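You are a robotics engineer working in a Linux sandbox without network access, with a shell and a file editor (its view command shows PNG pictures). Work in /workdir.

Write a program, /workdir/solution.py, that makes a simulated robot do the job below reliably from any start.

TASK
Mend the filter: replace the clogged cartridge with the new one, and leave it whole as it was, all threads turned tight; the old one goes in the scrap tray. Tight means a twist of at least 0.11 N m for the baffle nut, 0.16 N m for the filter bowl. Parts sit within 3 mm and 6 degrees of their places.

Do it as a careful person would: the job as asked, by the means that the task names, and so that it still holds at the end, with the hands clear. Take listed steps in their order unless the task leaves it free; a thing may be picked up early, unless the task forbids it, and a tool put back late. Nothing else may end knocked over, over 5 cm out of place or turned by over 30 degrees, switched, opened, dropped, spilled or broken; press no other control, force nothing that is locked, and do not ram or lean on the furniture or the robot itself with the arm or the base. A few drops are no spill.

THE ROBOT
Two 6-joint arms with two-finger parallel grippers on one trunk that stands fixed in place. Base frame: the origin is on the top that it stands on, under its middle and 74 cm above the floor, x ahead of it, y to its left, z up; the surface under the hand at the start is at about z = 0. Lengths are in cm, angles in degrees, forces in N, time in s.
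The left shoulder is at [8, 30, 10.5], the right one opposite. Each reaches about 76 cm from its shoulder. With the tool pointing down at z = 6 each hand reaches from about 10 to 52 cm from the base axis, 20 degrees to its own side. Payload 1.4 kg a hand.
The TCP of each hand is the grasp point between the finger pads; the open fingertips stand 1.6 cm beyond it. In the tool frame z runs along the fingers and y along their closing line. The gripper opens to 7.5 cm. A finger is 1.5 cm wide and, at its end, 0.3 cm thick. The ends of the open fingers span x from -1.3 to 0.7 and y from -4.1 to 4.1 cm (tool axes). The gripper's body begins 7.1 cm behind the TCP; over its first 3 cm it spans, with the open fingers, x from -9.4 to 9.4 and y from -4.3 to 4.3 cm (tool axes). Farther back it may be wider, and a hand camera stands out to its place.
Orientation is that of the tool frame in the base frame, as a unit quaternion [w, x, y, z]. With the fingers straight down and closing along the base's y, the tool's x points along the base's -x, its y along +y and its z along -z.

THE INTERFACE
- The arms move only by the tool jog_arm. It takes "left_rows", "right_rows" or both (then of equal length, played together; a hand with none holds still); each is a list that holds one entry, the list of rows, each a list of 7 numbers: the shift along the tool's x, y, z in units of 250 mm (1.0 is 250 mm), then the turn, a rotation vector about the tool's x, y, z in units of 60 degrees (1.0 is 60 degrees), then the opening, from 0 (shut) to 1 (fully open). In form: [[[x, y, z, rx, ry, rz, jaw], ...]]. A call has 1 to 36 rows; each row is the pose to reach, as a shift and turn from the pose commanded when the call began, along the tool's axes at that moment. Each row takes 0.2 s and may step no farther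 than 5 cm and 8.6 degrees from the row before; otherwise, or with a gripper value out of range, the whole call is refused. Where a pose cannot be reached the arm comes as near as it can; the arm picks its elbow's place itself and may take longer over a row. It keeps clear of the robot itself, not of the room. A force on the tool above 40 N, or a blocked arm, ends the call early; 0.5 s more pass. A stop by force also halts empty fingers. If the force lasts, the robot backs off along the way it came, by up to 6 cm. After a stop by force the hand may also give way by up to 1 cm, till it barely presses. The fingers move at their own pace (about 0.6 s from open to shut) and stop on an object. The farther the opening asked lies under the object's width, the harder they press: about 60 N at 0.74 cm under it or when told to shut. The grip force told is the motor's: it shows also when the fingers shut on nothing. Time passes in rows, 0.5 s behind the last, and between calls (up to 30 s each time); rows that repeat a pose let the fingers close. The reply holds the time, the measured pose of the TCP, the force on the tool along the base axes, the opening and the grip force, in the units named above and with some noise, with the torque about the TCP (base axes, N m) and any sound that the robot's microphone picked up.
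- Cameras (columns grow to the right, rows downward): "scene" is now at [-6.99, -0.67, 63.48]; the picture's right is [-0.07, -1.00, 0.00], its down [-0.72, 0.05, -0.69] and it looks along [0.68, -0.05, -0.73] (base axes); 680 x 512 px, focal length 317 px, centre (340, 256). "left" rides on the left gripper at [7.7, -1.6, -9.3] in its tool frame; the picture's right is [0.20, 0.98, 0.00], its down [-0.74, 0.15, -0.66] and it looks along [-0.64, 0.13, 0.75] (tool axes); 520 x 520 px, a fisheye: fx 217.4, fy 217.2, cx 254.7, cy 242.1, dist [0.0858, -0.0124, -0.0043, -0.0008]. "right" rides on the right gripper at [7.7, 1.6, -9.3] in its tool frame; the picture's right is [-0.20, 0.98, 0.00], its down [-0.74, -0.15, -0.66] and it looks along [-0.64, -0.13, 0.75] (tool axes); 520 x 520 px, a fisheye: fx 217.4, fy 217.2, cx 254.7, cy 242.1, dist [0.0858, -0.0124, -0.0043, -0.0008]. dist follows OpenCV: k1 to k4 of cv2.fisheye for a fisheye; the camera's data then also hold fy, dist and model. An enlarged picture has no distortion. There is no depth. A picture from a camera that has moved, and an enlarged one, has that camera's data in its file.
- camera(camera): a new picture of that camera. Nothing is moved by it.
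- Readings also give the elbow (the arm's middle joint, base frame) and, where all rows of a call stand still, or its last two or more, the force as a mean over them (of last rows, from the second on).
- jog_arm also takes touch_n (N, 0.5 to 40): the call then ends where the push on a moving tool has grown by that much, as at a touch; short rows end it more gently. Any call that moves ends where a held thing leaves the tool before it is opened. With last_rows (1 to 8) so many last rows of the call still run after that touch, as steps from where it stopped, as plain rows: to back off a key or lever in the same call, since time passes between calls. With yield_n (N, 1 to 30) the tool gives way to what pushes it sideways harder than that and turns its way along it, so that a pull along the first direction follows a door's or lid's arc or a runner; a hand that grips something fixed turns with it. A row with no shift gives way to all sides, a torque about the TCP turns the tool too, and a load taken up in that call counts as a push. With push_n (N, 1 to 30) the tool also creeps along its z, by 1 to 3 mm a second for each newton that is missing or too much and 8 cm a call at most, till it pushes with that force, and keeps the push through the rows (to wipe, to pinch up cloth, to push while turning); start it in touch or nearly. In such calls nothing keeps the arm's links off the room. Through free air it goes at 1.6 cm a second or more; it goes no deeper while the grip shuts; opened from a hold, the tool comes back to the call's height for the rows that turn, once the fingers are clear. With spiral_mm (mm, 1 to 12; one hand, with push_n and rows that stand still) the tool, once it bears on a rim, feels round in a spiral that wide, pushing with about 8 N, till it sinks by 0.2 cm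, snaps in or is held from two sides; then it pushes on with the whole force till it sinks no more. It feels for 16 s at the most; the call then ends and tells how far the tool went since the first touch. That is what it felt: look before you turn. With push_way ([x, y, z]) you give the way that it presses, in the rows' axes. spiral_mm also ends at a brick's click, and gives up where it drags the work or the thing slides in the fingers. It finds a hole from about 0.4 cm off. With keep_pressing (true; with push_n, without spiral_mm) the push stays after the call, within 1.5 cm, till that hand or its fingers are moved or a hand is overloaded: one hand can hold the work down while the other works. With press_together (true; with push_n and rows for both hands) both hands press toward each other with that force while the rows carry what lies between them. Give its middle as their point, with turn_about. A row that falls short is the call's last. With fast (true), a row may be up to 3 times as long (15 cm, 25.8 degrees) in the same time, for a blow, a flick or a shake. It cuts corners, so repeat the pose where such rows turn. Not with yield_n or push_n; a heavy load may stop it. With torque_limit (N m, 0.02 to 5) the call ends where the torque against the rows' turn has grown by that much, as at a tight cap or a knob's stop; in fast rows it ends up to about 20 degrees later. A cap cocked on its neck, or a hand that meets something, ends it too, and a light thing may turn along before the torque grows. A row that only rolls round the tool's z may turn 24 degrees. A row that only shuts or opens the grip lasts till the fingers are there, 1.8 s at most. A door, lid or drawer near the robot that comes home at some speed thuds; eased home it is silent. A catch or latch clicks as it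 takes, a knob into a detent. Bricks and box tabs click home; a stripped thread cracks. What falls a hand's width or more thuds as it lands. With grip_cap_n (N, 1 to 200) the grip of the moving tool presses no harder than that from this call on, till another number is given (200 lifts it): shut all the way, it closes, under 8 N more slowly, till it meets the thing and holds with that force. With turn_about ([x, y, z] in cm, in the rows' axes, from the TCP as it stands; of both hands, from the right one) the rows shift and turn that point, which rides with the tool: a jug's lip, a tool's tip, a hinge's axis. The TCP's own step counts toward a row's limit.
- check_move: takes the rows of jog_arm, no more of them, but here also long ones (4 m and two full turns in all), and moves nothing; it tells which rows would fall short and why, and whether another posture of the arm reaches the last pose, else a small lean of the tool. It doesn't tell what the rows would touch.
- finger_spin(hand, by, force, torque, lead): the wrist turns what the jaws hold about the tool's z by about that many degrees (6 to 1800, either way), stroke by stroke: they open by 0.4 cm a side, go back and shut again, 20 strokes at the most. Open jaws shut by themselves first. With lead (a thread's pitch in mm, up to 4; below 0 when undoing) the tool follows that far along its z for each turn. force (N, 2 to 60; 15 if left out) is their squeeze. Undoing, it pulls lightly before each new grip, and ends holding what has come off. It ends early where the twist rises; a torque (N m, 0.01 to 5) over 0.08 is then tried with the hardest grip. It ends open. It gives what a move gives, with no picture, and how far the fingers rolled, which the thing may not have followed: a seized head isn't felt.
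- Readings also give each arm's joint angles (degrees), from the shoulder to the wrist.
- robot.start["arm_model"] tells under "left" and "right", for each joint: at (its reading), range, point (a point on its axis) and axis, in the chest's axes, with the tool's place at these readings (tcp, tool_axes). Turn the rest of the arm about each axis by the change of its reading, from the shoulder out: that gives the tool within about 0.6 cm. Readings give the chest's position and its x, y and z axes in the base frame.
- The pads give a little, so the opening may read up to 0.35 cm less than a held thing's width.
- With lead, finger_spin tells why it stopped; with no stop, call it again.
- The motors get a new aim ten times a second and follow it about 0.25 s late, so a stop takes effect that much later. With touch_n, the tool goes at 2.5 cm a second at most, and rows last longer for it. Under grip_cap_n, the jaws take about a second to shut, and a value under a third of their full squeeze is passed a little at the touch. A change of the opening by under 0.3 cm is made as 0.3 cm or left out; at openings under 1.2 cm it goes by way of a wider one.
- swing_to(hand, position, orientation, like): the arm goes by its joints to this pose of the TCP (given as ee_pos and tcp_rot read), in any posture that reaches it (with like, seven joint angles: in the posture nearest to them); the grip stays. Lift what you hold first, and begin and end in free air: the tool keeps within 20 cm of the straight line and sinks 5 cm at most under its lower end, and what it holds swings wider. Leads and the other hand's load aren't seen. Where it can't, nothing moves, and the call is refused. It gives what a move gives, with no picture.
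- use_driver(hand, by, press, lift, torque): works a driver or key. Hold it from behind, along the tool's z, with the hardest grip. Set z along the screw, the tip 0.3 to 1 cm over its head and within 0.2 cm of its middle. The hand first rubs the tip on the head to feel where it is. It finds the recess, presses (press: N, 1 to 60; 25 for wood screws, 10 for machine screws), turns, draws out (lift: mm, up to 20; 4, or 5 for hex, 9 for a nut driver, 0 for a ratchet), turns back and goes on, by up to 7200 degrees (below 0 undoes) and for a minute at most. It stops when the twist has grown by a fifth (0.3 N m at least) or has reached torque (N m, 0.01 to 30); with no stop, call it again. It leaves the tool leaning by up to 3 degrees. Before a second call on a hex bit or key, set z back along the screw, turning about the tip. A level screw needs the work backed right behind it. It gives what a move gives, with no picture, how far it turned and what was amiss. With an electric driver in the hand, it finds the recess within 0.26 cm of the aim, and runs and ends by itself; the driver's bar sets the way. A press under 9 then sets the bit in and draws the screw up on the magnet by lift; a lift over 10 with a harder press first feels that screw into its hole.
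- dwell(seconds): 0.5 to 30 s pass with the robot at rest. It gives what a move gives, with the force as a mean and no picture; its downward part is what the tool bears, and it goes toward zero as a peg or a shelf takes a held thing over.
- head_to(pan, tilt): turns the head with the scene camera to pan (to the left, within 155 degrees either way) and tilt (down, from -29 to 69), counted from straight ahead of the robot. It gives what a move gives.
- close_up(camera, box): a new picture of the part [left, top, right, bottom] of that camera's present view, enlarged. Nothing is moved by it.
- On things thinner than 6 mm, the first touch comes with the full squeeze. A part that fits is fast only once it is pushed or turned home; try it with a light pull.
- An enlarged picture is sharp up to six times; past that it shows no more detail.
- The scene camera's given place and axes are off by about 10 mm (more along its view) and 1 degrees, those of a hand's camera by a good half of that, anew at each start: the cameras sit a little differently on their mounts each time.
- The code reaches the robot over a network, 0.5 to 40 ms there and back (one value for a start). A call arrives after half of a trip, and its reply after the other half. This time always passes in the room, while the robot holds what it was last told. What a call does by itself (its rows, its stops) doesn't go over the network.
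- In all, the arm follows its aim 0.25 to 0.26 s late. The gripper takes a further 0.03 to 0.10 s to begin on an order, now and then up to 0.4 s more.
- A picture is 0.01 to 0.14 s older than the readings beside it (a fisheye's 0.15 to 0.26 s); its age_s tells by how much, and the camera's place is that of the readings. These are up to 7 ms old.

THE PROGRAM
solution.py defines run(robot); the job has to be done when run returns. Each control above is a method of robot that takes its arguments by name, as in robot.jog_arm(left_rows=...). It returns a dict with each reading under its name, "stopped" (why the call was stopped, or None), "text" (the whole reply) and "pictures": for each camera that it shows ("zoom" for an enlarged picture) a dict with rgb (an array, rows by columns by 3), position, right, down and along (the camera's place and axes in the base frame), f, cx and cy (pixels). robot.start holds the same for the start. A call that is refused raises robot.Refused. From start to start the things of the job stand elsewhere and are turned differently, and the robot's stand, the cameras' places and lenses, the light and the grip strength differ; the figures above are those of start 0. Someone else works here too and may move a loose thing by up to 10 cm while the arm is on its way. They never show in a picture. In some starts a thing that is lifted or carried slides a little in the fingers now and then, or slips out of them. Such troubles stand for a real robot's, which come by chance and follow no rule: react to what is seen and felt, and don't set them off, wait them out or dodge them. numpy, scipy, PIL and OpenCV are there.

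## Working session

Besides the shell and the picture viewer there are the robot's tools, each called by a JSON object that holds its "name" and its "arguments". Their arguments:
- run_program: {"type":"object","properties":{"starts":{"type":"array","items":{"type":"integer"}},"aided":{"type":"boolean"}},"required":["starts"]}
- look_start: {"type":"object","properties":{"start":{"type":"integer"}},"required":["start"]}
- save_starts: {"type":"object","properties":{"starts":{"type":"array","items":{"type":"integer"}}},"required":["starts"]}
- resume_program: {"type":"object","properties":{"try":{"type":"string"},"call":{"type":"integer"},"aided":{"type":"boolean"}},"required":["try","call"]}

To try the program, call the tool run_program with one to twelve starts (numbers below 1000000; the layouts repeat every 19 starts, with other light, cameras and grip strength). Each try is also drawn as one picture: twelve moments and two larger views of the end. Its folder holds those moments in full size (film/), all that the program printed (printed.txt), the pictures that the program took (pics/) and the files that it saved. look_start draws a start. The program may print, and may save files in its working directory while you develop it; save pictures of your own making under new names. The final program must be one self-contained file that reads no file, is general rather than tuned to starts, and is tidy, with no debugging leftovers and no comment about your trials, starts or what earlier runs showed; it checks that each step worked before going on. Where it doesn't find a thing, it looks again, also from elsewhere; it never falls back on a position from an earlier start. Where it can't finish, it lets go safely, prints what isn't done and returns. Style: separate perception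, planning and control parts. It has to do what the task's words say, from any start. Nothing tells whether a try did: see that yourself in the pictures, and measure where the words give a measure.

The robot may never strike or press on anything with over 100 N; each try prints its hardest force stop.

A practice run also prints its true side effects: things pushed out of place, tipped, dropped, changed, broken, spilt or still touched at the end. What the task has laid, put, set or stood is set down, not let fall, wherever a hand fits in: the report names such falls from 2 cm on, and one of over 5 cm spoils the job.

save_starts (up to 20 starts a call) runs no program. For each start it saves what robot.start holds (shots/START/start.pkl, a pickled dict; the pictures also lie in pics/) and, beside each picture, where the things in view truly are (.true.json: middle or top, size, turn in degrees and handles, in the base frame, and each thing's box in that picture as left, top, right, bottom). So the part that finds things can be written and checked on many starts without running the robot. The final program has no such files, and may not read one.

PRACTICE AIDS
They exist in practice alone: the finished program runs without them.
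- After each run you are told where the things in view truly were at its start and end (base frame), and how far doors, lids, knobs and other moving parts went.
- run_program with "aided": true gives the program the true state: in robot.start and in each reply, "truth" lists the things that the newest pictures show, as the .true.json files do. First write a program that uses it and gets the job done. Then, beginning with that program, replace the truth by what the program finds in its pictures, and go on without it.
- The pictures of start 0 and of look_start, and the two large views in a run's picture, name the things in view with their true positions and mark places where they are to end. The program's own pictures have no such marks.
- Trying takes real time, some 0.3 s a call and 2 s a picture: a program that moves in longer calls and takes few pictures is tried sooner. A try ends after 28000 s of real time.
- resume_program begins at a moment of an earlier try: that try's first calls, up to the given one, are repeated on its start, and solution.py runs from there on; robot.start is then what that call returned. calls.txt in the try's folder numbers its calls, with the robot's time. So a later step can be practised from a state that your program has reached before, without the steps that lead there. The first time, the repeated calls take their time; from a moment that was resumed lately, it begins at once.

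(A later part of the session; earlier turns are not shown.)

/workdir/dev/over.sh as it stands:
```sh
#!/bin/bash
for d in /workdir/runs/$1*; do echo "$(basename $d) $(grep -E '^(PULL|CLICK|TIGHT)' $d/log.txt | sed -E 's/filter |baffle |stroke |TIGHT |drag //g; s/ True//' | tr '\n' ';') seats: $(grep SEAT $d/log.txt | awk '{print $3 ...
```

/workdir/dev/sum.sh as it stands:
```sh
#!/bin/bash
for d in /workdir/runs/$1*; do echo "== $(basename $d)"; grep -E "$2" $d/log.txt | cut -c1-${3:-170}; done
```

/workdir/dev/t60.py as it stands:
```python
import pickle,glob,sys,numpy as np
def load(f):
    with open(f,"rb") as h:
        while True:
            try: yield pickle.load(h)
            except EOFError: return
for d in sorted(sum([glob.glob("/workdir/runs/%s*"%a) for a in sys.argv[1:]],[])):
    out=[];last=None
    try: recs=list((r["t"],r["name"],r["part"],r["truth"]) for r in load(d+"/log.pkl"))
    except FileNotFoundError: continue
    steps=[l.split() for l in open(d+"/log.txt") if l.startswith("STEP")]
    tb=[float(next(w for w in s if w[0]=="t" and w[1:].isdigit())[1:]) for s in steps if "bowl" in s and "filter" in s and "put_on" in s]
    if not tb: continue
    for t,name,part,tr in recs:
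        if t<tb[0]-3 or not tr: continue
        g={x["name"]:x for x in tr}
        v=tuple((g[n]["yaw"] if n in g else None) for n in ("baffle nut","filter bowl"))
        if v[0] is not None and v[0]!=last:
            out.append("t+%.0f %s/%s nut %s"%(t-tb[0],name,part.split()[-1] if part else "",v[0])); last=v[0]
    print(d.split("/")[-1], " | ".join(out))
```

{"name": "run_program", "arguments": {"starts": [81,82,83,84,85,86,87,88,89,90,91,92], "aided": true}}

```text
start 81: the program ran to its end; ended at 1197 s after 622 calls; force stops 0; side effects: none; picture: runs/053_start81/film.png
truly, at the start (base frame, cm): cartridge middle [30.3, 26.2, 2.5], turned 45.0 degrees; baffle nut middle [34.0, 14.0, 9.0], turned -90.0 degrees; filter bowl middle [34.0, 14.0, 9.0], turned -90.0 degrees; bowl guard middle [34.0, 14.0, 7.9], turned -90.0 degrees; clogged cartridge middle [34.0, 14.0, 6.6], turned -90.0 degrees; scrap tray top [38.5, -3.5, 1.2], turned -90.0 degrees; yellow cloth middle [26.6, -33.0, 1.7], its own corners [[36.7, -30.4, 0.8], [34.6, -38.5, 0.1], [21.4, -36.5, 0.1], [21.7, -22.9, 0.1]], 29% lying open; filter head middle [34.0, 14.0, 5.2], turned -90.0 degrees; filter service board middle [34.0, 14.0, 1.0], turned -90.0 degrees; filter leaflet middle [58.2, 7.7, 13.3], turned -93.0 degrees; scrap tray middle [38.5, -3.5, 2.2], turned -90.0 degrees; grey t-shirt middle [30.7, 61.7, 4.4], its own corners (two of the hem, then the upper outer ends) [[31.6, 52.3, 0.4], [28.8, 62.7, 0.2], [43.6, 53.6, 1.2], [24.8, 54.8, 0.1]], the middle of its top edge [34.0, 72.7, 0.4], 12% lying open
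truly, at the end (base frame, cm): cartridge middle [34.1, 14.0, 6.6], turned 38.0 degrees; baffle nut middle [34.1, 14.0, 9.0], turned 61.0 degrees; filter bowl middle [34.1, 14.0, 9.0], turned 82.0 degrees; bowl guard middle [34.1, 14.0, 7.9], turned -92.0 degrees; clogged cartridge middle [38.3, -3.5, 2.9], turned -61.0 degrees; scrap tray top [38.5, -3.5, 1.2], turned -90.0 degrees; yellow cloth middle [26.6, -33.0, 1.7], its own corners [[36.7, -30.4, 0.8], [34.6, -38.5, 0.1], [21.4, -36.5, 0.1], [21.7, -22.9, 0.1]], 29% lying open; filter head middle [34.1, 14.0, 5.2], turned -90.0 degrees; grey t-shirt middle [30.7, 61.7, 4.4], its own corners (two of the hem, then the upper outer ends) [[31.6, 52.3, 0.4], [28.8, 62.7, 0.2], [43.6, 53.6, 1.2], [24.8, 54.8, 0.1]], the middle of its top edge [34.0, 72.7, 0.4], 12% lying open; filter service board middle [34.0, 14.0, 1.0], turned -90.0 degrees; scrap tray middle [38.5, -3.5, 2.2], turned -90.0 degrees; filter leaflet middle [58.2, 7.7, 13.3], turned -93.0 degrees
Done: the filter is mended.

start 82: the program ran to its end; ended at 1222 s after 649 calls; force stops 0; side effects: none; picture: runs/053_start82/film.png
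truly, at the start (base frame, cm): cartridge middle [36.8, 20.2, 2.5], turned -144.0 degrees; baffle nut middle [34.0, 4.0, 9.0], turned -90.0 degrees; filter bowl middle [34.0, 4.0, 9.0], turned -90.0 degrees; bowl guard middle [34.0, 4.0, 7.9], turned -90.0 degrees; scrap tray top [38.5, -13.5, 1.2], turned -90.0 degrees; scrap tray middle [38.5, -13.5, 2.2], turned -90.0 degrees; yellow cloth middle [26.6, -43.0, 1.7], its own corners [[36.7, -40.4, 0.8], [34.6, -48.5, 0.1], [21.4, -46.5, 0.1], [21.7, -32.9, 0.1]], 29% lying open; grey t-shirt middle [30.7, 51.7, 4.4], its own corners (two of the hem, then the upper outer ends) [[31.6, 42.3, 0.4], [28.8, 52.7, 0.2], [43.6, 43.6, 1.2], [24.8, 44.8, 0.1]], the middle of its top edge [34.0, 62.7, 0.4], 12% lying open; filter head middle [34.0, 4.0, 5.2], turned -90.0 degrees; filter service board middle [34.0, 4.0, 1.0], turned -90.0 degrees; filter leaflet middle [56.6, -0.9, 13.3], turned -89.0 degrees
truly, at the end (base frame, cm): cartridge middle [34.0, 3.9, 6.6], turned -172.0 degrees; baffle nut middle [34.0, 3.9, 9.0], turned 80.0 degrees; filter bowl middle [34.0, 3.9, 9.0], turned 103.0 degrees; bowl guard middle [34.0, 3.9, 7.9], turned -88.0 degrees; clogged cartridge middle [38.4, -13.6, 2.9], turned -128.0 degrees; scrap tray top [38.5, -13.5, 1.2], turned -90.0 degrees; yellow cloth middle [26.6, -43.0, 1.7], its own corners [[36.7, -40.4, 0.8], [34.6, -48.5, 0.1], [21.4, -46.5, 0.1], [21.7, -32.9, 0.1]], 29% lying open; grey t-shirt middle [30.7, 51.7, 4.4], its own corners (two of the hem, then the upper outer ends) [[31.6, 42.3, 0.4], [28.8, 52.7, 0.2], [43.6, 43.6, 1.2], [24.8, 44.8, 0.1]], the middle of its top edge [34.0, 62.7, 0.4], 12% lying open; scrap tray middle [38.5, -13.5, 2.2], turned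 -90.0 degrees; filter head middle [34.0, 3.9, 5.2], turned -90.0 degrees; filter service board middle [34.0, 4.0, 1.0], turned -90.0 degrees
SETBACK the filter bowl slipped out of the fingers t942
SETBACK lost filter bowl t942
Done: the filter is mended.

start 83: the program ran to its end; ended at 1197 s after 610 calls; force stops 0; side effects: none; picture: runs/053_start83/film.png
truly, at the start (base frame, cm): cartridge middle [26.5, 16.0, 2.5], turned 137.0 degrees; baffle nut middle [29.0, 4.0, 9.0], turned -90.0 degrees; filter bowl middle [29.0, 4.0, 9.0], turned -90.0 degrees; bowl guard middle [29.0, 4.0, 7.9], turned -90.0 degrees; scrap tray top [33.5, -13.5, 1.2], turned -90.0 degrees; scrap tray middle [33.5, -13.5, 2.2], turned -90.0 degrees; yellow cloth middle [21.6, -43.0, 1.7], its own corners [[31.7, -40.4, 0.8], [29.6, -48.5, 0.1], [16.4, -46.5, 0.1], [16.7, -32.9, 0.1]], 29% lying open; filter leaflet middle [51.5, -4.9, 13.3], turned -90.0 degrees; grey t-shirt middle [25.7, 51.7, 4.4], its own corners (two of the hem, then the upper outer ends) [[26.6, 42.3, 0.4], [23.8, 52.7, 0.2], [38.6, 43.6, 1.2], [19.8, 44.8, 0.1]], the middle of its top edge [29.0, 62.7, 0.4], 12% lying open; filter head middle [29.0, 4.0, 5.2], turned -90.0 degrees; filter service board middle [29.0, 4.0, 1.0], turned -90.0 degrees
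truly, at the end (base frame, cm): cartridge middle [29.1, 3.9, 6.6], turned 136.0 degrees; baffle nut middle [29.0, 4.0, 9.0], turned 102.0 degrees; filter bowl middle [29.0, 4.0, 9.0], turned 87.0 degrees; bowl guard middle [29.0, 4.0, 7.9], turned -89.0 degrees; clogged cartridge middle [33.4, -13.5, 2.9], turned -144.0 degrees; scrap tray top [33.5, -13.5, 1.2], turned -90.0 degrees; yellow cloth middle [21.6, -43.0, 1.7], its own corners [[31.7, -40.4, 0.8], [29.6, -48.5, 0.1], [16.4, -46.5, 0.1], [16.7, -32.9, 0.1]], 29% lying open; grey t-shirt middle [25.7, 51.7, 4.4], its own corners (two of the hem, then the upper outer ends) [[26.6, 42.3, 0.4], [23.8, 52.7, 0.2], [38.6, 43.6, 1.2], [19.8, 44.8, 0.1]], the middle of its top edge [29.0, 62.7, 0.4], 12% lying open; scrap tray middle [33.5, -13.5, 2.2], turned -90.0 degrees; filter head middle [29.0, 4.0, 5.2], turned -90.0 degrees; filter service board middle [29.0, 4.0, 1.0], turned -90.0 degrees; filter leaflet middle [51.5, -4.9, 13.3], turned -90.0 degrees
Done: the filter is mended.

start 84: the program ran to its end; ended at 1270 s after 671 calls; force stops 0; side effects: none; picture: runs/053_start84/film.png
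truly, at the start (base frame, cm): cartridge middle [33.9, 17.4, 2.5], turned -106.0 degrees; baffle nut middle [34.0, 4.0, 9.0], turned -90.0 degrees; filter bowl middle [34.0, 4.0, 9.0], turned -90.0 degrees; bowl guard middle [34.0, 4.0, 7.9], turned -90.0 degrees; clogged cartridge middle [34.0, 4.0, 6.6], turned -90.0 degrees; scrap tray top [38.5, -13.5, 1.2], turned -90.0 degrees; scrap tray middle [38.5, -13.5, 2.2], turned -90.0 degrees; yellow cloth middle [26.6, -43.0, 1.7], its own corners [[36.7, -40.4, 0.8], [34.6, -48.5, 0.1], [21.4, -46.5, 0.1], [21.7, -32.9, 0.1]], 29% lying open; grey t-shirt middle [30.7, 51.7, 4.4], its own corners (two of the hem, then the upper outer ends) [[31.6, 42.3, 0.4], [28.8, 52.7, 0.2], [43.6, 43.6, 1.2], [24.8, 44.8, 0.1]], the middle of its top edge [34.0, 62.7, 0.4], 12% lying open; filter head middle [34.0, 4.0, 5.2], turned -90.0 degrees; filter service board middle [34.0, 4.0, 1.0], turned -90.0 degrees; filter leaflet middle [60.5, 3.1, 13.3], turned -95.0 degrees
truly, at the end (base frame, cm): cartridge middle [34.1, 4.0, 6.6], turned 144.0 degrees; baffle nut middle [34.0, 4.0, 9.0], turned 60.0 degrees; filter bowl middle [34.0, 4.0, 9.0], turned 90.0 degrees; bowl guard middle [34.0, 4.0, 7.9], turned -88.0 degrees; clogged cartridge middle [38.4, -13.6, 2.9], turned -130.0 degrees; scrap tray top [38.5, -13.5, 1.2], turned -90.0 degrees; yellow cloth middle [26.6, -43.0, 1.7], its own corners [[36.7, -40.4, 0.8], [34.6, -48.5, 0.1], [21.4, -46.5, 0.1], [21.7, -32.9, 0.1]], 29% lying open; grey t-shirt middle [30.7, 51.7, 4.4], its own corners (two of the hem, then the upper outer ends) [[31.6, 42.3, 0.4], [28.8, 52.7, 0.2], [43.6, 43.6, 1.2], [24.8, 44.8, 0.1]], the middle of its top edge [34.0, 62.7, 0.4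], 12% lying open; scrap tray middle [38.5, -13.5, 2.2], turned -90.0 degrees; filter head middle [34.0, 4.0, 5.2], turned -91.0 degrees; filter service board middle [34.0, 4.0, 1.0], turned -90.0 degrees
Done: the filter is mended.

start 85: the program ran to its end; ended at 1193 s after 608 calls; force stops 0; side effects: none; picture: runs/053_start85/film.png
truly, at the start (base frame, cm): cartridge middle [35.8, -2.8, 2.5], turned -113.0 degrees; baffle nut middle [29.0, 4.0, 9.0], turned -90.0 degrees; filter bowl middle [29.0, 4.0, 9.0], turned -90.0 degrees; bowl guard middle [29.0, 4.0, 7.9], turned -90.0 degrees; scrap tray top [33.5, -13.5, 1.2], turned -90.0 degrees; scrap tray middle [33.5, -13.5, 2.2], turned -90.0 degrees; yellow cloth middle [21.6, -43.0, 1.7], its own corners [[31.7, -40.4, 0.8], [29.6, -48.5, 0.1], [16.4, -46.5, 0.1], [16.7, -32.9, 0.1]], 29% lying open; filter leaflet middle [52.2, -6.7, 13.3], turned -91.0 degrees; grey t-shirt middle [25.7, 51.7, 4.4], its own corners (two of the hem, then the upper outer ends) [[26.6, 42.3, 0.4], [23.8, 52.7, 0.2], [38.6, 43.6, 1.2], [19.8, 44.8, 0.1]], the middle of its top edge [29.0, 62.7, 0.4], 12% lying open; filter head middle [29.0, 4.0, 5.2], turned -90.0 degrees; filter service board middle [29.0, 4.0, 1.0], turned -90.0 degrees
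truly, at the end (base frame, cm): cartridge middle [29.1, 3.9, 6.6], turned -72.0 degrees; baffle nut middle [29.1, 4.0, 9.0], turned 58.0 degrees; filter bowl middle [29.1, 4.0, 9.0], turned 95.0 degrees; bowl guard middle [29.1, 4.0, 7.9], turned -89.0 degrees; clogged cartridge middle [33.4, -13.5, 2.9], turned -143.0 degrees; scrap tray top [33.5, -13.5, 1.2], turned -90.0 degrees; yellow cloth middle [21.6, -43.0, 1.7], its own corners [[31.7, -40.4, 0.8], [29.6, -48.5, 0.1], [16.4, -46.5, 0.1], [16.7, -32.9, 0.1]], 29% lying open; grey t-shirt middle [25.7, 51.7, 4.4], its own corners (two of the hem, then the upper outer ends) [[26.6, 42.3, 0.4], [23.8, 52.7, 0.2], [38.6, 43.6, 1.2], [19.8, 44.8, 0.1]], the middle of its top edge [29.0, 62.7, 0.4], 12% lying open; scrap tray middle [33.5, -13.5, 2.2], turned -90.0 degrees; filter head middle [29.1, 4.0, 5.2], turned -90.0 degrees; filter service board middle [29.0, 4.0, 1.0], turned -90.0 degrees; filter leaflet middle [52.2, -6.7, 13.3], turned -91.0 degrees
Done: the filter is mended.

start 86: the program ran to its end; ended at 1197 s after 612 calls; force stops 0; side effects: none; picture: runs/053_start86/film.png
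truly, at the start (base frame, cm): cartridge middle [31.1, 16.1, 2.5], turned 132.0 degrees; baffle nut middle [34.0, -1.0, 9.0], turned -90.0 degrees; filter bowl middle [34.0, -1.0, 9.0], turned -90.0 degrees; bowl guard middle [34.0, -1.0, 7.9], turned -90.0 degrees; scrap tray top [38.5, -18.5, 1.2], turned -90.0 degrees; scrap tray middle [38.5, -18.5, 2.2], turned -90.0 degrees; grey t-shirt middle [30.7, 46.7, 4.4], its own corners (two of the hem, then the upper outer ends) [[31.6, 37.3, 0.4], [28.8, 47.7, 0.2], [43.6, 38.6, 1.2], [24.8, 39.8, 0.1]], the middle of its top edge [34.0, 57.7, 0.4], 12% lying open; yellow cloth middle [26.6, -48.0, 1.7], its own corners [[36.7, -45.4, 0.8], [34.6, -53.5, 0.1], [21.4, -51.5, 0.1], [21.7, -37.9, 0.1]], 29% lying open; filter leaflet middle [57.0, 6.3, 13.3], turned -92.0 degrees; filter head middle [34.0, -1.0, 5.2], turned -90.0 degrees; filter service board middle [34.0, -1.0, 1.0], turned -90.0 degrees
truly, at the end (base frame, cm): cartridge middle [34.1, -1.0, 6.6], turned 111.0 degrees; baffle nut middle [34.0, -1.0, 9.0], turned 60.0 degrees; filter bowl middle [34.0, -1.0, 9.0], turned 90.0 degrees; bowl guard middle [34.0, -1.0, 7.9], turned -91.0 degrees; clogged cartridge middle [38.3, -18.5, 2.9], turned -130.0 degrees; scrap tray top [38.5, -18.5, 1.2], turned -90.0 degrees; grey t-shirt middle [30.7, 46.7, 4.4], its own corners (two of the hem, then the upper outer ends) [[31.6, 37.3, 0.4], [28.8, 47.7, 0.2], [43.6, 38.6, 1.2], [24.8, 39.8, 0.1]], the middle of its top edge [34.0, 57.7, 0.4], 12% lying open; yellow cloth middle [26.6, -48.0, 1.7], its own corners [[36.7, -45.4, 0.8], [34.6, -53.5, 0.1], [21.4, -51.5, 0.1], [21.7, -37.9, 0.1]], 29% lying open; scrap tray middle [38.5, -18.5, 2.2],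 turned -90.0 degrees; filter head middle [34.0, -1.0, 5.2], turned -90.0 degrees; filter leaflet middle [57.0, 6.3, 13.3], turned -92.0 degrees; filter service board middle [34.0, -1.0, 1.0], turned -90.0 degrees
Done: the filter is mended.

start 87: the program ran to its end; ended at 1187 s after 613 calls; force stops 0; side effects: none; picture: runs/053_start87/film.png
truly, at the start (base frame, cm): cartridge middle [32.4, 10.7, 2.5], turned -63.0 degrees; baffle nut middle [29.0, -1.0, 9.0], turned -90.0 degrees; filter bowl middle [29.0, -1.0, 9.0], turned -90.0 degrees; bowl guard middle [29.0, -1.0, 7.9], turned -90.0 degrees; scrap tray top [33.5, -18.5, 1.2], turned -90.0 degrees; scrap tray middle [33.5, -18.5, 2.2], turned -90.0 degrees; grey t-shirt middle [25.7, 46.7, 4.4], its own corners (two of the hem, then the upper outer ends) [[26.6, 37.3, 0.4], [23.8, 47.7, 0.2], [38.6, 38.6, 1.2], [19.8, 39.8, 0.1]], the middle of its top edge [29.0, 57.7, 0.4], 12% lying open; yellow cloth middle [21.6, -48.0, 1.7], its own corners [[31.7, -45.4, 0.8], [29.6, -53.5, 0.1], [16.4, -51.5, 0.1], [16.7, -37.9, 0.1]], 29% lying open; filter leaflet middle [54.5, -0.9, 13.3], turned -82.0 degrees; filter head middle [29.0, -1.0, 5.2], turned -90.0 degrees; filter service board middle [29.0, -1.0, 1.0], turned -90.0 degrees
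truly, at the end (base frame, cm): cartridge middle [29.0, -1.1, 6.6], turned -81.0 degrees; baffle nut middle [29.0, -1.1, 9.0], turned 10.0 degrees; filter bowl middle [29.0, -1.1, 9.0], turned 68.0 degrees; bowl guard middle [29.0, -1.1, 7.9], turned -90.0 degrees; clogged cartridge middle [33.4, -18.5, 2.9], turned -136.0 degrees; scrap tray top [33.5, -18.5, 1.2], turned -90.0 degrees; grey t-shirt middle [25.7, 46.7, 4.4], its own corners (two of the hem, then the upper outer ends) [[26.6, 37.3, 0.4], [23.8, 47.7, 0.2], [38.6, 38.6, 1.2], [19.8, 39.8, 0.1]], the middle of its top edge [29.0, 57.7, 0.4], 12% lying open; yellow cloth middle [21.6, -48.0, 1.7], its own corners [[31.7, -45.4, 0.8], [29.6, -53.5, 0.1], [16.4, -51.5, 0.1], [16.7, -37.9, 0.1]], 29% lying open; scrap tray middle [33.5, -18.5, 2.2], turned -90.0 degrees; filter head middle [29.0, -1.1, 5.2], turned -90.0 degrees; filter service board middle [29.0, -1.0, 1.0], turned -90.0 degrees
Done: the filter is mended.

start 88: the program ran to its end; ended at 1202 s after 618 calls; force stops 0; side effects: none; picture: runs/053_start88/film.png
truly, at the start (base frame, cm): cartridge middle [29.0, 6.7, 2.5], turned -6.0 degrees; baffle nut middle [34.0, 14.0, 9.0], turned -90.0 degrees; filter bowl middle [34.0, 14.0, 9.0], turned -90.0 degrees; bowl guard middle [34.0, 14.0, 7.9], turned -90.0 degrees; clogged cartridge middle [34.0, 14.0, 6.6], turned -90.0 degrees; scrap tray top [38.5, -3.5, 1.2], turned -90.0 degrees; yellow cloth middle [26.6, -33.0, 1.7], its own corners [[36.7, -30.4, 0.8], [34.6, -38.5, 0.1], [21.4, -36.5, 0.1], [21.7, -22.9, 0.1]], 29% lying open; filter head middle [34.0, 14.0, 5.2], turned -90.0 degrees; filter service board middle [34.0, 14.0, 1.0],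 turned -90.0 degrees; filter leaflet middle [59.9, 19.2, 13.3], turned -96.0 degrees; scrap tray middle [38.5, -3.5, 2.2], turned -90.0 degrees; grey t-shirt middle [30.7, 61.7, 4.4], its own corners (two of the hem, then the upper outer ends) [[31.6, 52.3, 0.4], [28.8, 62.7, 0.2], [43.6, 53.6, 1.2], [24.8, 54.8, 0.1]], the middle of its top edge [34.0, 72.7, 0.4], 12% lying open
truly, at the end (base frame, cm): cartridge middle [34.1, 13.9, 6.6], turned 38.0 degrees; baffle nut middle [34.0, 14.0, 9.0], turned 37.0 degrees; filter bowl middle [34.0, 14.0, 9.0], turned 131.0 degrees; bowl guard middle [34.0, 14.0, 7.9], turned -89.0 degrees; clogged cartridge middle [38.5, -3.5, 2.9], turned -60.0 degrees; scrap tray top [38.5, -3.5, 1.2], turned -90.0 degrees; yellow cloth middle [26.6, -33.0, 1.7], its own corners [[36.7, -30.4, 0.8], [34.6, -38.5, 0.1], [21.4, -36.5, 0.1], [21.7, -22.9, 0.1]], 29% lying open; filter head middle [34.0, 14.0, 5.2], turned -90.0 degrees; grey t-shirt middle [30.7, 61.7, 4.4], its own corners (two of the hem, then the upper outer ends) [[31.6, 52.3, 0.4], [28.8, 62.7, 0.2], [43.6, 53.6, 1.2], [24.8, 54.8, 0.1]], the middle of its top edge [34.0, 72.7, 0.4], 12% lying open; filter service board middle [34.0, 14.0, 1.0], turned -90.0 degrees; filter leaflet middle [59.9, 19.2, 13.3], turned -96.0 degrees; scrap tray middle [38.5, -3.5, 2.2], turned -90.0 degrees
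Done: the filter is mended.

start 89: the program ran to its end; ended at 1220 s after 633 calls; force stops 0; side effects: none; picture: runs/053_start89/film.png
truly, at the start (base frame, cm): cartridge middle [33.3, 21.4, 2.5], turned 28.0 degrees; baffle nut middle [34.0, 14.0, 9.0], turned -90.0 degrees; filter bowl middle [34.0, 14.0, 9.0], turned -90.0 degrees; bowl guard middle [34.0, 14.0, 7.9], turned -90.0 degrees; clogged cartridge middle [34.0, 14.0, 6.6], turned -90.0 degrees; scrap tray top [38.5, -3.5, 1.2], turned -90.0 degrees; yellow cloth middle [26.6, -33.0, 1.7], its own corners [[36.7, -30.4, 0.8], [34.6, -38.5, 0.1], [21.4, -36.5, 0.1], [21.7, -22.9, 0.1]], 29% lying open; filter head middle [34.0, 14.0, 5.2], turned -90.0 degrees; filter service board middle [34.0, 14.0, 1.0], turned -90.0 degrees; scrap tray middle [38.5, -3.5, 2.2], turned -90.0 degrees; filter leaflet middle [61.6, 4.3, 13.3], turned -91.0 degrees; grey t-shirt middle [30.7, 61.7, 4.4], its own corners (two of the hem, then the upper outer ends) [[31.6, 52.3, 0.4], [28.8, 62.7, 0.2], [43.6, 53.6, 1.2], [24.8, 54.8, 0.1]], the middle of its top edge [34.0, 72.7, 0.4], 12% lying open
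truly, at the end (base frame, cm): cartridge middle [34.0, 14.0, 6.6], turned 102.0 degrees; baffle nut middle [34.0, 14.0, 9.0], turned 98.0 degrees; filter bowl middle [34.0, 14.0, 9.0], turned 64.0 degrees; bowl guard middle [34.0, 14.0, 7.9], turned -90.0 degrees; clogged cartridge middle [38.4, -3.6, 2.9], turned -65.0 degrees; scrap tray top [38.5, -3.5, 1.2], turned -90.0 degrees; yellow cloth middle [26.6, -33.0, 1.7], its own corners [[36.7, -30.4, 0.8], [34.6, -38.5, 0.1], [21.4, -36.5, 0.1], [21.7, -22.9, 0.1]], 29% lying open; filter head middle [34.0, 14.0, 5.2], turned -91.0 degrees; filter service board middle [34.0, 14.0, 1.0], turned -90.0 degrees; grey t-shirt middle [30.7, 61.7, 4.4], its own corners (two of the hem, then the upper outer ends) [[31.6, 52.3, 0.4], [28.8, 62.7, 0.2], [43.6, 53.6, 1.2], [24.8, 54.8, 0.1]], the middle of its top edge [34.0, 72.7, 0.4], 12% lying open; scrap tray middle [38.5, -3.5, 2.2], turned -90.0 degrees; filter leaflet middle [61.6, 4.3, 13.3], turned -91.0 degrees
SETBACK the bowl guard does not come out of its catch t76
Done: the filter is mended.

start 90: the program ran to its end; ended at 1202 s after 626 calls; force stops 0; side effects: none; picture: runs/053_start90/film.png
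truly, at the start (base frame, cm): cartridge middle [43.5, 7.4, 2.5], turned 138.0 degrees; baffle nut middle [34.0, 9.0, 9.0], turned -90.0 degrees; filter bowl middle [34.0, 9.0, 9.0], turned -90.0 degrees; bowl guard middle [34.0, 9.0, 7.9], turned -90.0 degrees; clogged cartridge middle [34.0, 9.0, 6.6], turned -90.0 degrees; scrap tray top [38.5, -8.5, 1.2], turned -90.0 degrees; yellow cloth middle [26.6, -38.0, 1.7], its own corners [[36.7, -35.4, 0.8], [34.6, -43.5, 0.1], [21.4, -41.5, 0.1], [21.7, -27.9, 0.1]], 29% lying open; filter head middle [34.0, 9.0, 5.2], turned -90.0 degrees; scrap tray middle [38.5, -8.5, 2.2], turned -90.0 degrees; filter service board middle [34.0, 9.0, 1.0], turned -90.0 degrees; filter leaflet middle [59.4, 10.3, 13.3], turned -90.0 degrees; grey t-shirt middle [30.7, 56.7, 4.4], its own corners (two of the hem, then the upper outer ends) [[31.6, 47.3, 0.4], [28.8, 57.7, 0.2], [43.6, 48.6, 1.2], [24.8, 49.8, 0.1]], the middle of its top edge [34.0, 67.7, 0.4], 12% lying open
truly, at the end (base frame, cm): cartridge middle [34.0, 8.9, 6.6], turned 84.0 degrees; baffle nut middle [34.0, 9.0, 9.0], turned 78.0 degrees; filter bowl middle [34.0, 9.0, 9.0], turned 88.0 degrees; bowl guard middle [34.0, 9.0, 7.9], turned -90.0 degrees; clogged cartridge middle [38.5, -8.7, 2.9], turned -58.0 degrees; scrap tray top [38.5, -8.5, 1.2], turned -90.0 degrees; yellow cloth middle [26.6, -38.0, 1.7], its own corners [[36.7, -35.4, 0.8], [34.6, -43.5, 0.1], [21.4, -41.5, 0.1], [21.7, -27.9, 0.1]], 29% lying open; grey t-shirt middle [30.7, 56.7, 4.4], its own corners (two of the hem, then the upper outer ends) [[31.6, 47.3, 0.4], [28.8, 57.7, 0.2], [43.6, 48.6, 1.2], [24.8, 49.8, 0.1]], the middle of its top edge [34.0, 67.7, 0.4], 12%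 lying open; filter head middle [34.0, 9.0, 5.2], turned -91.0 degrees; scrap tray middle [38.5, -8.5, 2.2], turned -90.0 degrees; filter service board middle [34.0, 9.0, 1.0], turned -90.0 degrees; filter leaflet middle [59.4, 10.3, 13.3], turned -90.0 degrees
SETBACK the bowl guard slipped out of the fingers t102
SETBACK lost bowl guard t102
Done: the filter is mended.

start 91: the program ran to its end; ended at 1214 s after 627 calls; force stops 0; side effects: none; picture: runs/053_start91/film.png
truly, at the start (base frame, cm): cartridge middle [36.1, 15.0, 2.5], turned 38.0 degrees; baffle nut middle [34.0, 4.0, 9.0], turned -90.0 degrees; filter bowl middle [34.0, 4.0, 9.0], turned -90.0 degrees; bowl guard middle [34.0, 4.0, 7.9], turned -90.0 degrees; clogged cartridge middle [34.0, 4.0, 6.6], turned -90.0 degrees; scrap tray top [38.5, -13.5, 1.2], turned -90.0 degrees; scrap tray middle [38.5, -13.5, 2.2], turned -90.0 degrees; yellow cloth middle [26.6, -43.0, 1.7], its own corners [[36.7, -40.4, 0.8], [34.6, -48.5, 0.1], [21.4, -46.5, 0.1], [21.7, -32.9, 0.1]], 29% lying open; grey t-shirt middle [30.7, 51.7, 4.4], its own corners (two of the hem, then the upper outer ends) [[31.6, 42.3, 0.4], [28.8, 52.7, 0.2], [43.6, 43.6, 1.2], [24.8, 44.8, 0.1]], the middle of its top edge [34.0, 62.7, 0.4], 12% lying open; filter head middle [34.0, 4.0, 5.2], turned -90.0 degrees; filter service board middle [34.0, 4.0, 1.0], turned -90.0 degrees; filter leaflet middle [58.6, 1.4, 13.3], turned -94.0 degrees
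truly, at the end (base frame, cm): cartridge middle [34.0, 3.9, 6.6], turned 34.0 degrees; baffle nut middle [34.0, 4.0, 9.0], turned 74.0 degrees; filter bowl middle [34.0, 4.0, 9.0], turned 99.0 degrees; bowl guard middle [34.0, 4.0, 7.9], turned -87.0 degrees; clogged cartridge middle [39.3, -13.5, 2.9], turned -144.0 degrees; scrap tray top [38.5, -13.5, 1.2], turned -90.0 degrees; yellow cloth middle [26.6, -43.0, 1.7], its own corners [[36.7, -40.4, 0.8], [34.6, -48.5, 0.1], [21.4, -46.5, 0.1], [21.7, -32.9, 0.1]], 29% lying open; grey t-shirt middle [30.7, 51.7, 4.4], its own corners (two of the hem, then the upper outer ends) [[31.6, 42.3, 0.4], [28.8, 52.7, 0.2], [43.6, 43.6, 1.2], [24.8, 44.8, 0.1]], the middle of its top edge [34.0, 62.7, 0.4], 12% lying open; scrap tray middle [38.5, -13.5, 2.2], turned -90.0 degrees; filter head middle [34.0, 4.0, 5.2], turned -91.0 degrees; filter service board middle [34.0, 4.0, 1.0], turned -90.0 degrees
Done: the filter is mended.

start 92: the program ran to its end; ended at 1158 s after 583 calls; force stops 0; side effects: none; picture: runs/053_start92/film.png
truly, at the start (base frame, cm): cartridge middle [26.8, 18.2, 2.5], turned -9.0 degrees; baffle nut middle [29.0, 4.0, 9.0], turned -90.0 degrees; filter bowl middle [29.0, 4.0, 9.0], turned -90.0 degrees; bowl guard middle [29.0, 4.0, 7.9], turned -90.0 degrees; scrap tray top [33.5, -13.5, 1.2], turned -90.0 degrees; scrap tray middle [33.5, -13.5, 2.2], turned -90.0 degrees; yellow cloth middle [21.6, -43.0, 1.7], its own corners [[31.7, -40.4, 0.8], [29.6, -48.5, 0.1], [16.4, -46.5, 0.1], [16.7, -32.9, 0.1]], 29% lying open; filter leaflet middle [55.2, 7.5, 13.3], turned -86.0 degrees; grey t-shirt middle [25.7, 51.7, 4.4], its own corners (two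 of the hem, then the upper outer ends) [[26.6, 42.3, 0.4], [23.8, 52.7, 0.2], [38.6, 43.6, 1.2], [19.8, 44.8, 0.1]], the middle of its top edge [29.0, 62.7, 0.4], 12% lying open; filter head middle [29.0, 4.0, 5.2], turned -90.0 degrees; filter service board middle [29.0, 4.0, 1.0], turned -90.0 degrees
truly, at the end (base frame, cm): cartridge middle [29.0, 4.0, 6.6], turned -14.0 degrees; baffle nut middle [29.0, 4.0, 9.0], turned 76.0 degrees; filter bowl middle [29.0, 4.0, 9.0], turned 92.0 degrees; bowl guard middle [29.0, 4.0, 7.9], turned -89.0 degrees; clogged cartridge middle [33.5, -13.5, 2.9], turned -144.0 degrees; scrap tray top [33.5, -13.5, 1.2], turned -90.0 degrees; yellow cloth middle [21.6, -43.0, 1.7], its own corners [[31.7, -40.4, 0.8], [29.6, -48.5, 0.1], [16.4, -46.5, 0.1], [16.7, -32.9, 0.1]], 29% lying open; grey t-shirt middle [25.7, 51.7, 4.4], its own corners (two of the hem, then the upper outer ends) [[26.6, 42.3, 0.4], [23.8, 52.7, 0.2], [38.6, 43.6, 1.2], [19.8, 44.8, 0.1]], the middle of its top edge [29.0, 62.7, 0.4], 12% lying open; scrap tray middle [33.5, -13.5, 2.2], turned -90.0 degrees; filter head middle [29.0, 4.0, 5.2], turned -91.0 degrees; filter service board middle [29.0, 4.0, 1.0], turned -90.0 degrees; filter leaflet middle [55.2, 7.5, 13.3], turned -86.0 degrees
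Done: the filter is mended.
```

```bash
cd /workdir; dev/over.sh 053; python3 dev/t60.py 053; python3 dev/t62.py 053; dev/sum.sh 053 'SEAT filter' 200
```

```text
053_start81 PULL 14;nut 18 +84 Tz 0.4 0.02;bowl 9 +68 Tz 0.36 0.05;CLICK 21; seats: 1 2 1 3  slides:  low: cartridge0.29 cartridge0.28  search: 3 setb: 0 t1197
053_start82 PULL 18;nut 18 +78 Tz 0.4 0.04;bowl 9 +68 Tz 0.41 0.04;CLICK 19; seats: 1 2 1 4  slides:  low:  search: 3 setb: 2 t1222
053_start83 PULL 16;nut 18 +107 Tz 0.38 0.03;bowl 9 +64 Tz 0.47 0.06;CLICK 13; seats: 1 2 1 1  slides:  low:  search: 2 setb: 0 t1196
053_start84 PULL 16;nut 18 +93 Tz 0.4 0.02;bowl 9 +64 Tz 0.33 0.02;CLICK 13; seats: 1 6 1 1  slides:  low: cartridge0.24 cartridge0.28  search: 2 setb: 0 t1270
053_start85 PULL 20;nut 18 +95 Tz 0.38 0.02;bowl 9 +58 Tz 0.33 0.04;CLICK 17; seats: 1 4 1 1  slides:  low:  search: 2 setb: 0 t1193
053_start86 PULL 20;nut 18 +92 Tz 0.38 0.02;bowl 9 +60 Tz 0.34 0.04;CLICK 15; seats: 1 2 1 1  slides:  low:  search: 2 setb: 0 t1197
053_start87 PULL 18;nut 18 +86 Tz 0.39 0.04;bowl 9 +70 Tz 0.34 0.05;CLICK 19; seats: 1 2 1 2  slides: guard-0.81  low:  search: 3 setb: 0 t1187
053_start88 PULL 20;nut 18 +98 Tz 0.38 0.03;bowl 9 +70 Tz 0.49 0.04;CLICK 15; seats: 1 2 1 3  slides:  low:  search: 2 setb: 0 t1202
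053_start89 PULL 4 False;PULL 20;nut 18 +80 Tz 0.39 0.04;bowl 9 +69 Tz 0.48 0.06;CLICK 19; seats: 1 2 1 2  slides:  low:  search: 2 setb: 1 t1220
053_start90 PULL 20;nut 18 +82 Tz 0.37 0.02;bowl 9 +69 Tz 0.35 0.04;CLICK 19; seats: 1 2 2 1  slides:  low:  search: 3 setb: 2 t1202
053_start91 PULL 10;nut 18 +82 Tz 0.39 0.03;bowl 9 +62 Tz 0.33 0.04;CLICK 9; seats: 1 2 4 1  slides: bowl-0.35  low:  search: 2 setb: 0 t1214
053_start92 PULL 14;nut 18 +77 Tz 0.38 0.03;bowl 9 +65 Tz 0.32 0.04;CLICK 17; seats: 1 2 1 1  slides:  low:  search: 2 setb: 0 t1158
053_start81 t+-0 confirm/nut nut 61.0
053_start82 t+0 confirm/nut nut 79.0 | t+58 confirm/bowl nut 80.0 | t+70 confirm/bowl nut 79.0 | t+293 confirm/guard nut 80.0
053_start83 t+0 confirm/nut nut 101.0 | t+236 confirm/guard nut 102.0
053_start84 t+-0 confirm/nut nut 60.0
053_start85 t+0 confirm/nut nut 58.0 | t+40 confirm/bowl nut 57.0 | t+115 confirm/bowl nut 58.0
053_start86 t+-0 confirm/nut nut 59.0 | t+54 confirm/bowl nut 58.0 | t+132 confirm/bowl nut 59.0 | t+240 confirm/guard nut 60.0
053_start87 t+-0 confirm/nut nut 9.0 | t+130 confirm/bowl nut 10.0 | t+182 confirm/bowl nut 9.0 | t+248 confirm/guard nut 10.0
053_start88 t+0 confirm/nut nut 65.0 | t+39 confirm/bowl nut 37.0 | t+51 confirm/bowl nut 36.0 | t+260 confirm/guard nut 37.0
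053_start89 t+0 confirm/nut nut 98.0
053_start90 t+0 confirm/nut nut 78.0
053_start91 t+0 confirm/nut nut 74.0
053_start92 t+0 confirm/nut nut 75.0 | t+226 confirm/guard nut 76.0
053_start81 nut 0.4 release +0 later -1 | bowl 0.36 release +0 later +0
053_start82 nut 0.4 release +0 later +0 | bowl 0.41 release +1 later -1
053_start83 nut 0.38 release +0 later +0 | bowl 0.47 release +0 later -1
053_start84 nut 0.4 release +0 later +0 | bowl 0.33 release +0 later +1
053_start85 nut 0.38 release +1 later -1 | bowl 0.33 release -1 later +0
053_start86 nut 0.38 release +1 later +0 | bowl 0.34 release +0 later +0
053_start87 nut 0.39 release +0 later +0 | bowl 0.34 release +0 later +0
053_start88 nut 0.38 release +0 later -29 | bowl 0.49 release +0 later +0
053_start89 nut 0.39 release +0 later +0 | bowl 0.48 release +0 later +0
053_start90 nut 0.37 release +0 later +0 | bowl 0.35 release +0 later +1
053_start91 nut 0.39 release +1 later +0 | bowl 0.33 release +0 later +0
053_start92 nut 0.38 release +0 later +1 | bowl 0.32 release +1 later +0
== 053_start81
  SEAT filter bowl [0. 0.] at [0.02 0.02] above rest 0.67 ERR [-0.07  0.03 -0.03] y82.0 t0
== 053_start82
  SEAT filter bowl [0. 0.] at [-0.01  0.08] above rest 0.65 ERR [ 0.04  0.06 -0.05] y91.0 t0
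== 053_start83
  SEAT filter bowl [0. 0.] at [ 0.03 -0.01] above rest 0.64 ERR [ 0.01 -0.02 -0.06] y87.0 t0
== 053_start84
  SEAT filter bowl [0. 0.] at [0.04 0.02] above rest 0.67 ERR [-0.08  0.21  0.17] y86.0 t0
== 053_start85
  SEAT filter bowl [0. 0.] at [0.02 0.02] above rest 0.72 ERR [0.02 0.02 0.02] y88.0 t0
== 053_start86
  SEAT filter bowl [0. 0.] at [-0.01 -0.06] above rest 0.68 ERR [-0.05 -0.04  0.18] y87.0 t0
== 053_start87
  SEAT filter bowl [0. 0.] at [ 0.01 -0.04] above rest 0.68 ERR [-0.03  0.08  0.18] y68.0 t0
== 053_start88
  SEAT filter bowl [0. 0.] at [-0.03 -0.03] above rest 0.68 ERR [-0.12 -0.11 -0.02] y83.0 t1
== 053_start89
  SEAT filter bowl [0. 0.] at [0.01 0.01] above rest 0.77 ERR [-0.   -0.09 -0.03] y65.0 t0
== 053_start90
  SEAT filter bowl [0. 0.] at [-0.14 -0.02] above rest 3.53 ERR [-0.01 -0.05 -0.17] y89.0 t0
  SEAT filter bowl [-0.15  0.  ] at [-0.09  0.03] above rest 0.75 ERR [ 0.04 -0.02 -0.15] y89.0 t0
== 053_start91
  SEAT filter bowl [0. 0.] at [0.02 0.02] above rest 3.62 ERR [ 0.12  0.2  -0.08] y92.0 t0
  SEAT filter bowl [-0.15 -0.  ] at [-0.14 -0.06] above rest 3.57 ERR [ 0.04  0.17 -0.13] y92.0 t1
  SEAT filter bowl [0.15 0.  ] at [-0.01  0.  ] above rest 3.60 ERR [ 0.11  0.21 -0.1 ] y92.0 t0
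  SEAT filter bowl [0. 0.] at [-0.  0.] above rest 0.63 ERR [0.1  0.21 0.03] y92.0 t0
== 053_start92
  SEAT filter bowl [0. 0.] at [0.04 0.07] above rest 0.69 ERR [-0.04  0.12  0.09] y89.0 t0
```

```bash
cd /workdir; n=$(grep -n 'SEAT filter' runs/053_start88/log.txt | cut -d: -f1); sed -n "$((n-12)),$((n+22))p" runs/053_start88/log.txt | cut -c1-260; grep -c crack runs/053_start88/log.txt; grep -o 'heard: [a-z]*' runs/053_start88/log.txt | sort | uniq -c; cat dev/rig.py; ls -la dev/x*.py
```

```text
   l t961 20 [-0.23 -0.02 19.04 y-33 l20 s-0] lag [-0.20 -0.04 0.02|-0.3 0.3 -0.2] F 0 -0 0.3 Tz 0.01 w 4.32 23  IN ERR [0.   0.06 0.02] y83.0 t1
  fix l [-0.15 -0.16 -0.02|0.1 -0.1 -0.0] sd 0.16
  HOLD filter bowl -0.01 score 0.56 expected ERR [-0.11 -0.03  0.01] y83.0 t1
   l t963 4 [-0.08 0.03 15.08 y-33 l20 s-0] lag [-0.06 0.01 -0.04|-0.1 0.1 -0.0] F 2 -2 0.7 Tz 0.05 w 4.32 23  IN ERR [-0.05  0.11 -0.04] y83.0 t0
  fix l [-0.08 -0.19 -0.00|0.0 -0.2 -0.2] sd 0.13
  HOLD filter bowl -0.04 score 0.55 expected ERR [-0.09 -0.02 -0.03] y83.0 t0
   l t964 1 [0.06 0.06 15.16 y-33 l20 s1] lag [0.09 0.03 0.08|0.4 -0.4 0.2] F -2 2 -2.2 Tz 0.0 w 4.32 23  IN ERR [-0.11 -0.06 -0.06] y83.0 t1
   l t966 1 [-0.02 -0.00 15.17 y-33 l20 s0] lag [0.01 -0.04 0.08|-0.1 -0.0 -0.2] F -2 1 -1.6 Tz -0.01 w 4.32 23  IN ERR [-0.08 -0.02  0.05] y83.0 t0
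   l t967 1 [0.04 0.12 15.12 y-33 l20 s0] lag [0.07 0.09 0.03|-0.0 0.1 -0.1] F 1 -1 0.5 Tz -0.01 w 4.32 23  IN ERR [-0.03 -0.   -0.  ] y83.0 t1
   l t968 1 [-0.08 -0.03 15.07 y-33 l20 s0] lag [-0.05 -0.06 -0.02|0.0 0.2 0.0] F 1 0 -0.2 Tz -0.01 w 4.32 23  IN ERR [-0.14 -0.15 -0.05] y83.0 t1
   l t971 11 [-0.07 0.11 9.97 y-33 l20 s0] lag [-0.03 0.09 0.05|0.0 0.1 0.1] F 1 -0 0.7 Tz 0.01 w 4.32 23  IN ERR [-0.03 -0.01 -0.05] y83.0 t1
   l t972 1 [-0.05 0.01 9.90 y-33 l20 s0] lag [-0.02 -0.02 -0.03|0.1 0.2 -0.0] F -2 1 -1.3 Tz -0.01 w 4.32 23  IN ERR [-0.12 -0.11 -0.02] y83.0 t1
  SEAT filter bowl [0. 0.] at [-0.03 -0.03] above rest 0.68 ERR [-0.12 -0.11 -0.02] y83.0 t1
   l t974 1 [-0.01 0.03 9.85 y-33 l20 s0] lag [0.02 0.00 -0.07|-0.1 -0.2 0.1] F 1 -1 0.2 Tz 0.01 w 6.51 0  
   l t974 1 [0.13 -0.04 9.94 y-33 l20 s0] lag [0.16 -0.08 0.02|0.0 -0.3 0.1] F -1 1 -0.7 Tz 0.01 w 5.61 0  
   l t976 1 [-0.30 0.13 9.05 y-33 l20 s-0] lag [-0.13 0.02 -0.11|-0.1 0.0 0.1] F 3 -1 0.9 Tz 0.04 w 5.61 0  
  fix l [0.03 -0.02 -0.02|0.1 -0.1 0.1] sd 0.12
  CONFIRM filter bowl [ 0.31 -0.16  4.9 ] score 0.44 ERR [ 0.31 -0.16  0.  ] y132.0 t0
   l t977 1 [-0.12 0.14 9.15 y-33 l20 s0] lag [0.05 0.03 -0.01|0.1 -0.2 -0.1] F -1 0 -0.9 Tz 0.06 w 5.61 0  
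   l t978 1 [-0.10 0.09 9.21 y-33 l20 s-0] lag [0.07 -0.02 0.05|-0.0 -0.0 -0.3] F -0 -0 -0.1 Tz 0.0 w 4.2 22  
   l t982 9 [-0.09 0.14 9.25 y-92 l20 s-0] lag [-0.09 0.01 0.15|0.2 0.1 0.6] F -2 1 2.3 Tz 0.01 w 4.2 23  IN ERR [-0.09  0.01  0.03] y73.0 t0
  fix l [0.06 0.02 0.01|0.1 -0.1 0.2] sd 0.68
   l t983 1 [0.02 0.16 9.19 y-92 l20 s-0] lag [-0.06 -0.03 0.08|0.0 0.1 0.4] F -1 1 0.7 Tz 0.04 w 5.61 0  
   l t988 18 [-0.12 -0.07 9.04 y26 l20 s-0] lag [0.07 0.03 -0.09|-0.1 0.1 -0.8] F -2 2 -1.3 Tz 0.02 w 5.61 0  
  fix l [0.05 -0.05 0.03|-0.2 0.1 -0.1] sd 0.24
  CONFIRM filter bowl [-0.47 -0.33  4.87] score 0.41 ERR [-0.47 -0.33 -0.03] y73.0 t0
   l t989 1 [-0.19 -0.16 9.15 y27 l20 s0] lag [-0.01 -0.07 0.02|0.0 0.1 0.1] F -1 2 -0.8 Tz 0.02 w 5.61 0  
   l t990 1 [-0.27 -0.06 9.07 y27 l20 s-0] lag [-0.09 0.03 -0.06|-0.0 -0.1 0.1] F 2 -1 0.9 Tz -0.01 w 5.61 0  
   l t991 1 [-0.15 -0.16 9.16 y27 l20 s-0] lag [0.03 -0.07 0.04|0.0 -0.2 0.1] F -2 2 -0.6 Tz 0.02 w 5.61 0  
   l t993 1 [-0.10 -0.09 9.20 y27 l20 s-0] lag [0.09 0.00 0.07|-0.2 0.1 0.2] F -2 1 -1.1 Tz 0.02 w 5.61 0  
   l t994 1 [-0.11 -0.05 9.13 y27 l20 s0] lag [0.07 0.05 -0.00|-0.0 0.1 0.1] F -1 0 0.2 Tz -0.03 w 4.23 23  
   l t1000 18 [0.01 0.40 9.08 y-92 l20 s0] lag [0.01 0.20 0.08|0.4 -0.3 1.0] F -3 2 1.5 Tz 0.03 w 4.23 23  IN ERR [0.1  0.28 0.02] y-46.0 t0
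   l t1000 1 [0.00 0.29 9.08 y-93 l20 s0] lag [-0.00 0.09 0.07|0.0 -0.4 0.2] F -1 1 1.2 Tz 0.03 w 5.61 0  
   l t1005 18 [-0.14 -0.14 9.07 y27 l20 s0] lag [0.05 -0.05 0.00|0.1 0.4 -0.3] F -1 2 -0.6 Tz 0.0 w 5.61 0  
   l t1007 1 [-0.13 -0.09 9.03 y27 l20 s0] lag [0.06 0.00 -0.04|0.1 0.4 -0.2] F 1 -0 0.6 Tz 0.02 w 4.23 23  
0
      4 heard: pop
      2 heard: snap
import numpy as np, builtins
from scipy.spatial.transform import Rotation
def log(*a):
    with open("log.txt", "a") as f: builtins.print(*a, file=f)
def wrap(a): return (a + 180) % 360 - 180
class Rig:
    def __init__(self, robot, side="left"):
        self.robot, self.side = robot, side
        self.r = dict(robot.start); self.r.update(robot.camera(camera=side))
        self.jaw = 0.0
        self.aim = self.read()
    def read(self):
        w, x, y, z = self.r[self.side + "_tcp_rot"]
        m = np.eye(4); m[:3, :3] = Rotation.from_quat([x, y, z, w]).as_matrix(); m[:3, 3] = self.r[self.side + "_ee_pos"]
        return m
    def thing(self, n):
        return next((t for t in self.r["truth"] if t["name"] == n), dict(centre=[np.nan] * 3, yaw=np.nan, tilt=np.nan))
    def nut(self): return self.thing("baffle nut")["yaw"] - self.thing("filter head")["yaw"]
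    def go(self, goals, rest=2, **o):
        rows = []
        for g in goals + goals[-1:] * rest:
            s = np.linalg.inv(self.aim) @ g
            rows.append([*(s[:3, 3] / 25).tolist(), *(np.degrees(Rotation.from_matrix(s[:3, :3]).as_rotvec()) / 60).tolist(), self.jaw / 7.5])
        r = self.robot.jog_arm(**{self.side + "_rows": [rows]}, **o)
        self.r.update(r)
        self.aim = self.read() if r["stopped"] else goals[-1]
        return r
    def shift(self, d, n=3, **o):
        goals = []
        for k in range(1, n + 1):
            g = self.aim.copy(); g[:3, 3] += np.array(d) * k / n; goals.append(g)
        return self.go(goals, **o)
    def turn(self, deg, centre, **o):
        n = int(abs(deg) / 7) + 1; goals = []
        for k in range(1, n + 1):
            m = np.eye(4); m[:3, :3] = Rotation.from_rotvec([0, 0, deg * k / n], degrees=True).as_matrix()
            c = np.array([centre[0], centre[1], 0]); m[:3, 3] = c - m[:3, :3] @ c
            goals.append(m @ self.aim)
        return self.go(goals, **o)
    def jaws(self, w, cap=200):
        self.jaw = w
        return self.go([self.aim], rest=0, grip_cap_n=cap)
    def force(self): return self.r[self.side + "_mean force"]
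    def state(self):
        f = lambda n: "%s %s y%.0f t%.0f" % (n.split()[-1][:4], self.thing(n)["centre"], self.thing(n)["yaw"], self.thing(n)["tilt"])
        return " | ".join(f(n) for n in ("baffle nut", "filter bowl", "filter head")) + " cart y%s F %s w%.2f" % (self.thing("cartridge")["yaw"], np.round(self.r.get(self.side + "_mean force", [0]), 0), self.r[self.side + "_gripper_width"])
    def to(self, goal, n=3, tries=3, within=0.05):
        for _ in range(tries):
            now = self.read()
            turn = Rotation.from_matrix(goal[:3, :3] @ now[:3, :3].T).as_rotvec()
            miss = goal[:3, 3] - now[:3, 3]
            if np.linalg.norm(miss) < within and np.linalg.norm(turn) < 0.01: break
            self.aim = now
            goals = []
            for k in range(1, n + 1):
                m = np.eye(4); m[:3, :3] = Rotation.from_rotvec(turn * k / n).as_matrix() @ now[:3, :3]; m[:3, 3] = now[:3, 3] + miss * k / n
                goals.append(m)
            self.go(goals)
def offset(home, d, tilt=(0, 0), pivot_below=4.2):
    m = np.eye(4); m[:3, :3] = Rotation.from_rotvec([tilt[0], tilt[1], 0], degrees=True).as_matrix()
    c = home[:3, 3] - [0, 0, pivot_below]; m[:3, 3] = c - m[:3, :3] @ c + d
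    return m @ home
-rw-r--r-- 1 agent agent  495 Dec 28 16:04 dev/x1.py
-rw-r--r-- 1 agent agent  269 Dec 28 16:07 dev/x2.py
-rw-r--r-- 1 agent agent  734 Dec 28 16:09 dev/x3.py
-rw-r--r-- 1 agent agent 1232 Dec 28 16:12 dev/x4.py
-rw-r--r-- 1 agent agent 1071 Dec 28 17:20 dev/x5.py
-rw-r--r-- 1 agent agent 1074 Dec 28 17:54 dev/x6.py
-rw-r--r-- 1 agent agent  696 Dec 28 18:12 dev/x7.py
-rw-r--r-- 1 agent agent  689 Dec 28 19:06 dev/x8.py
```

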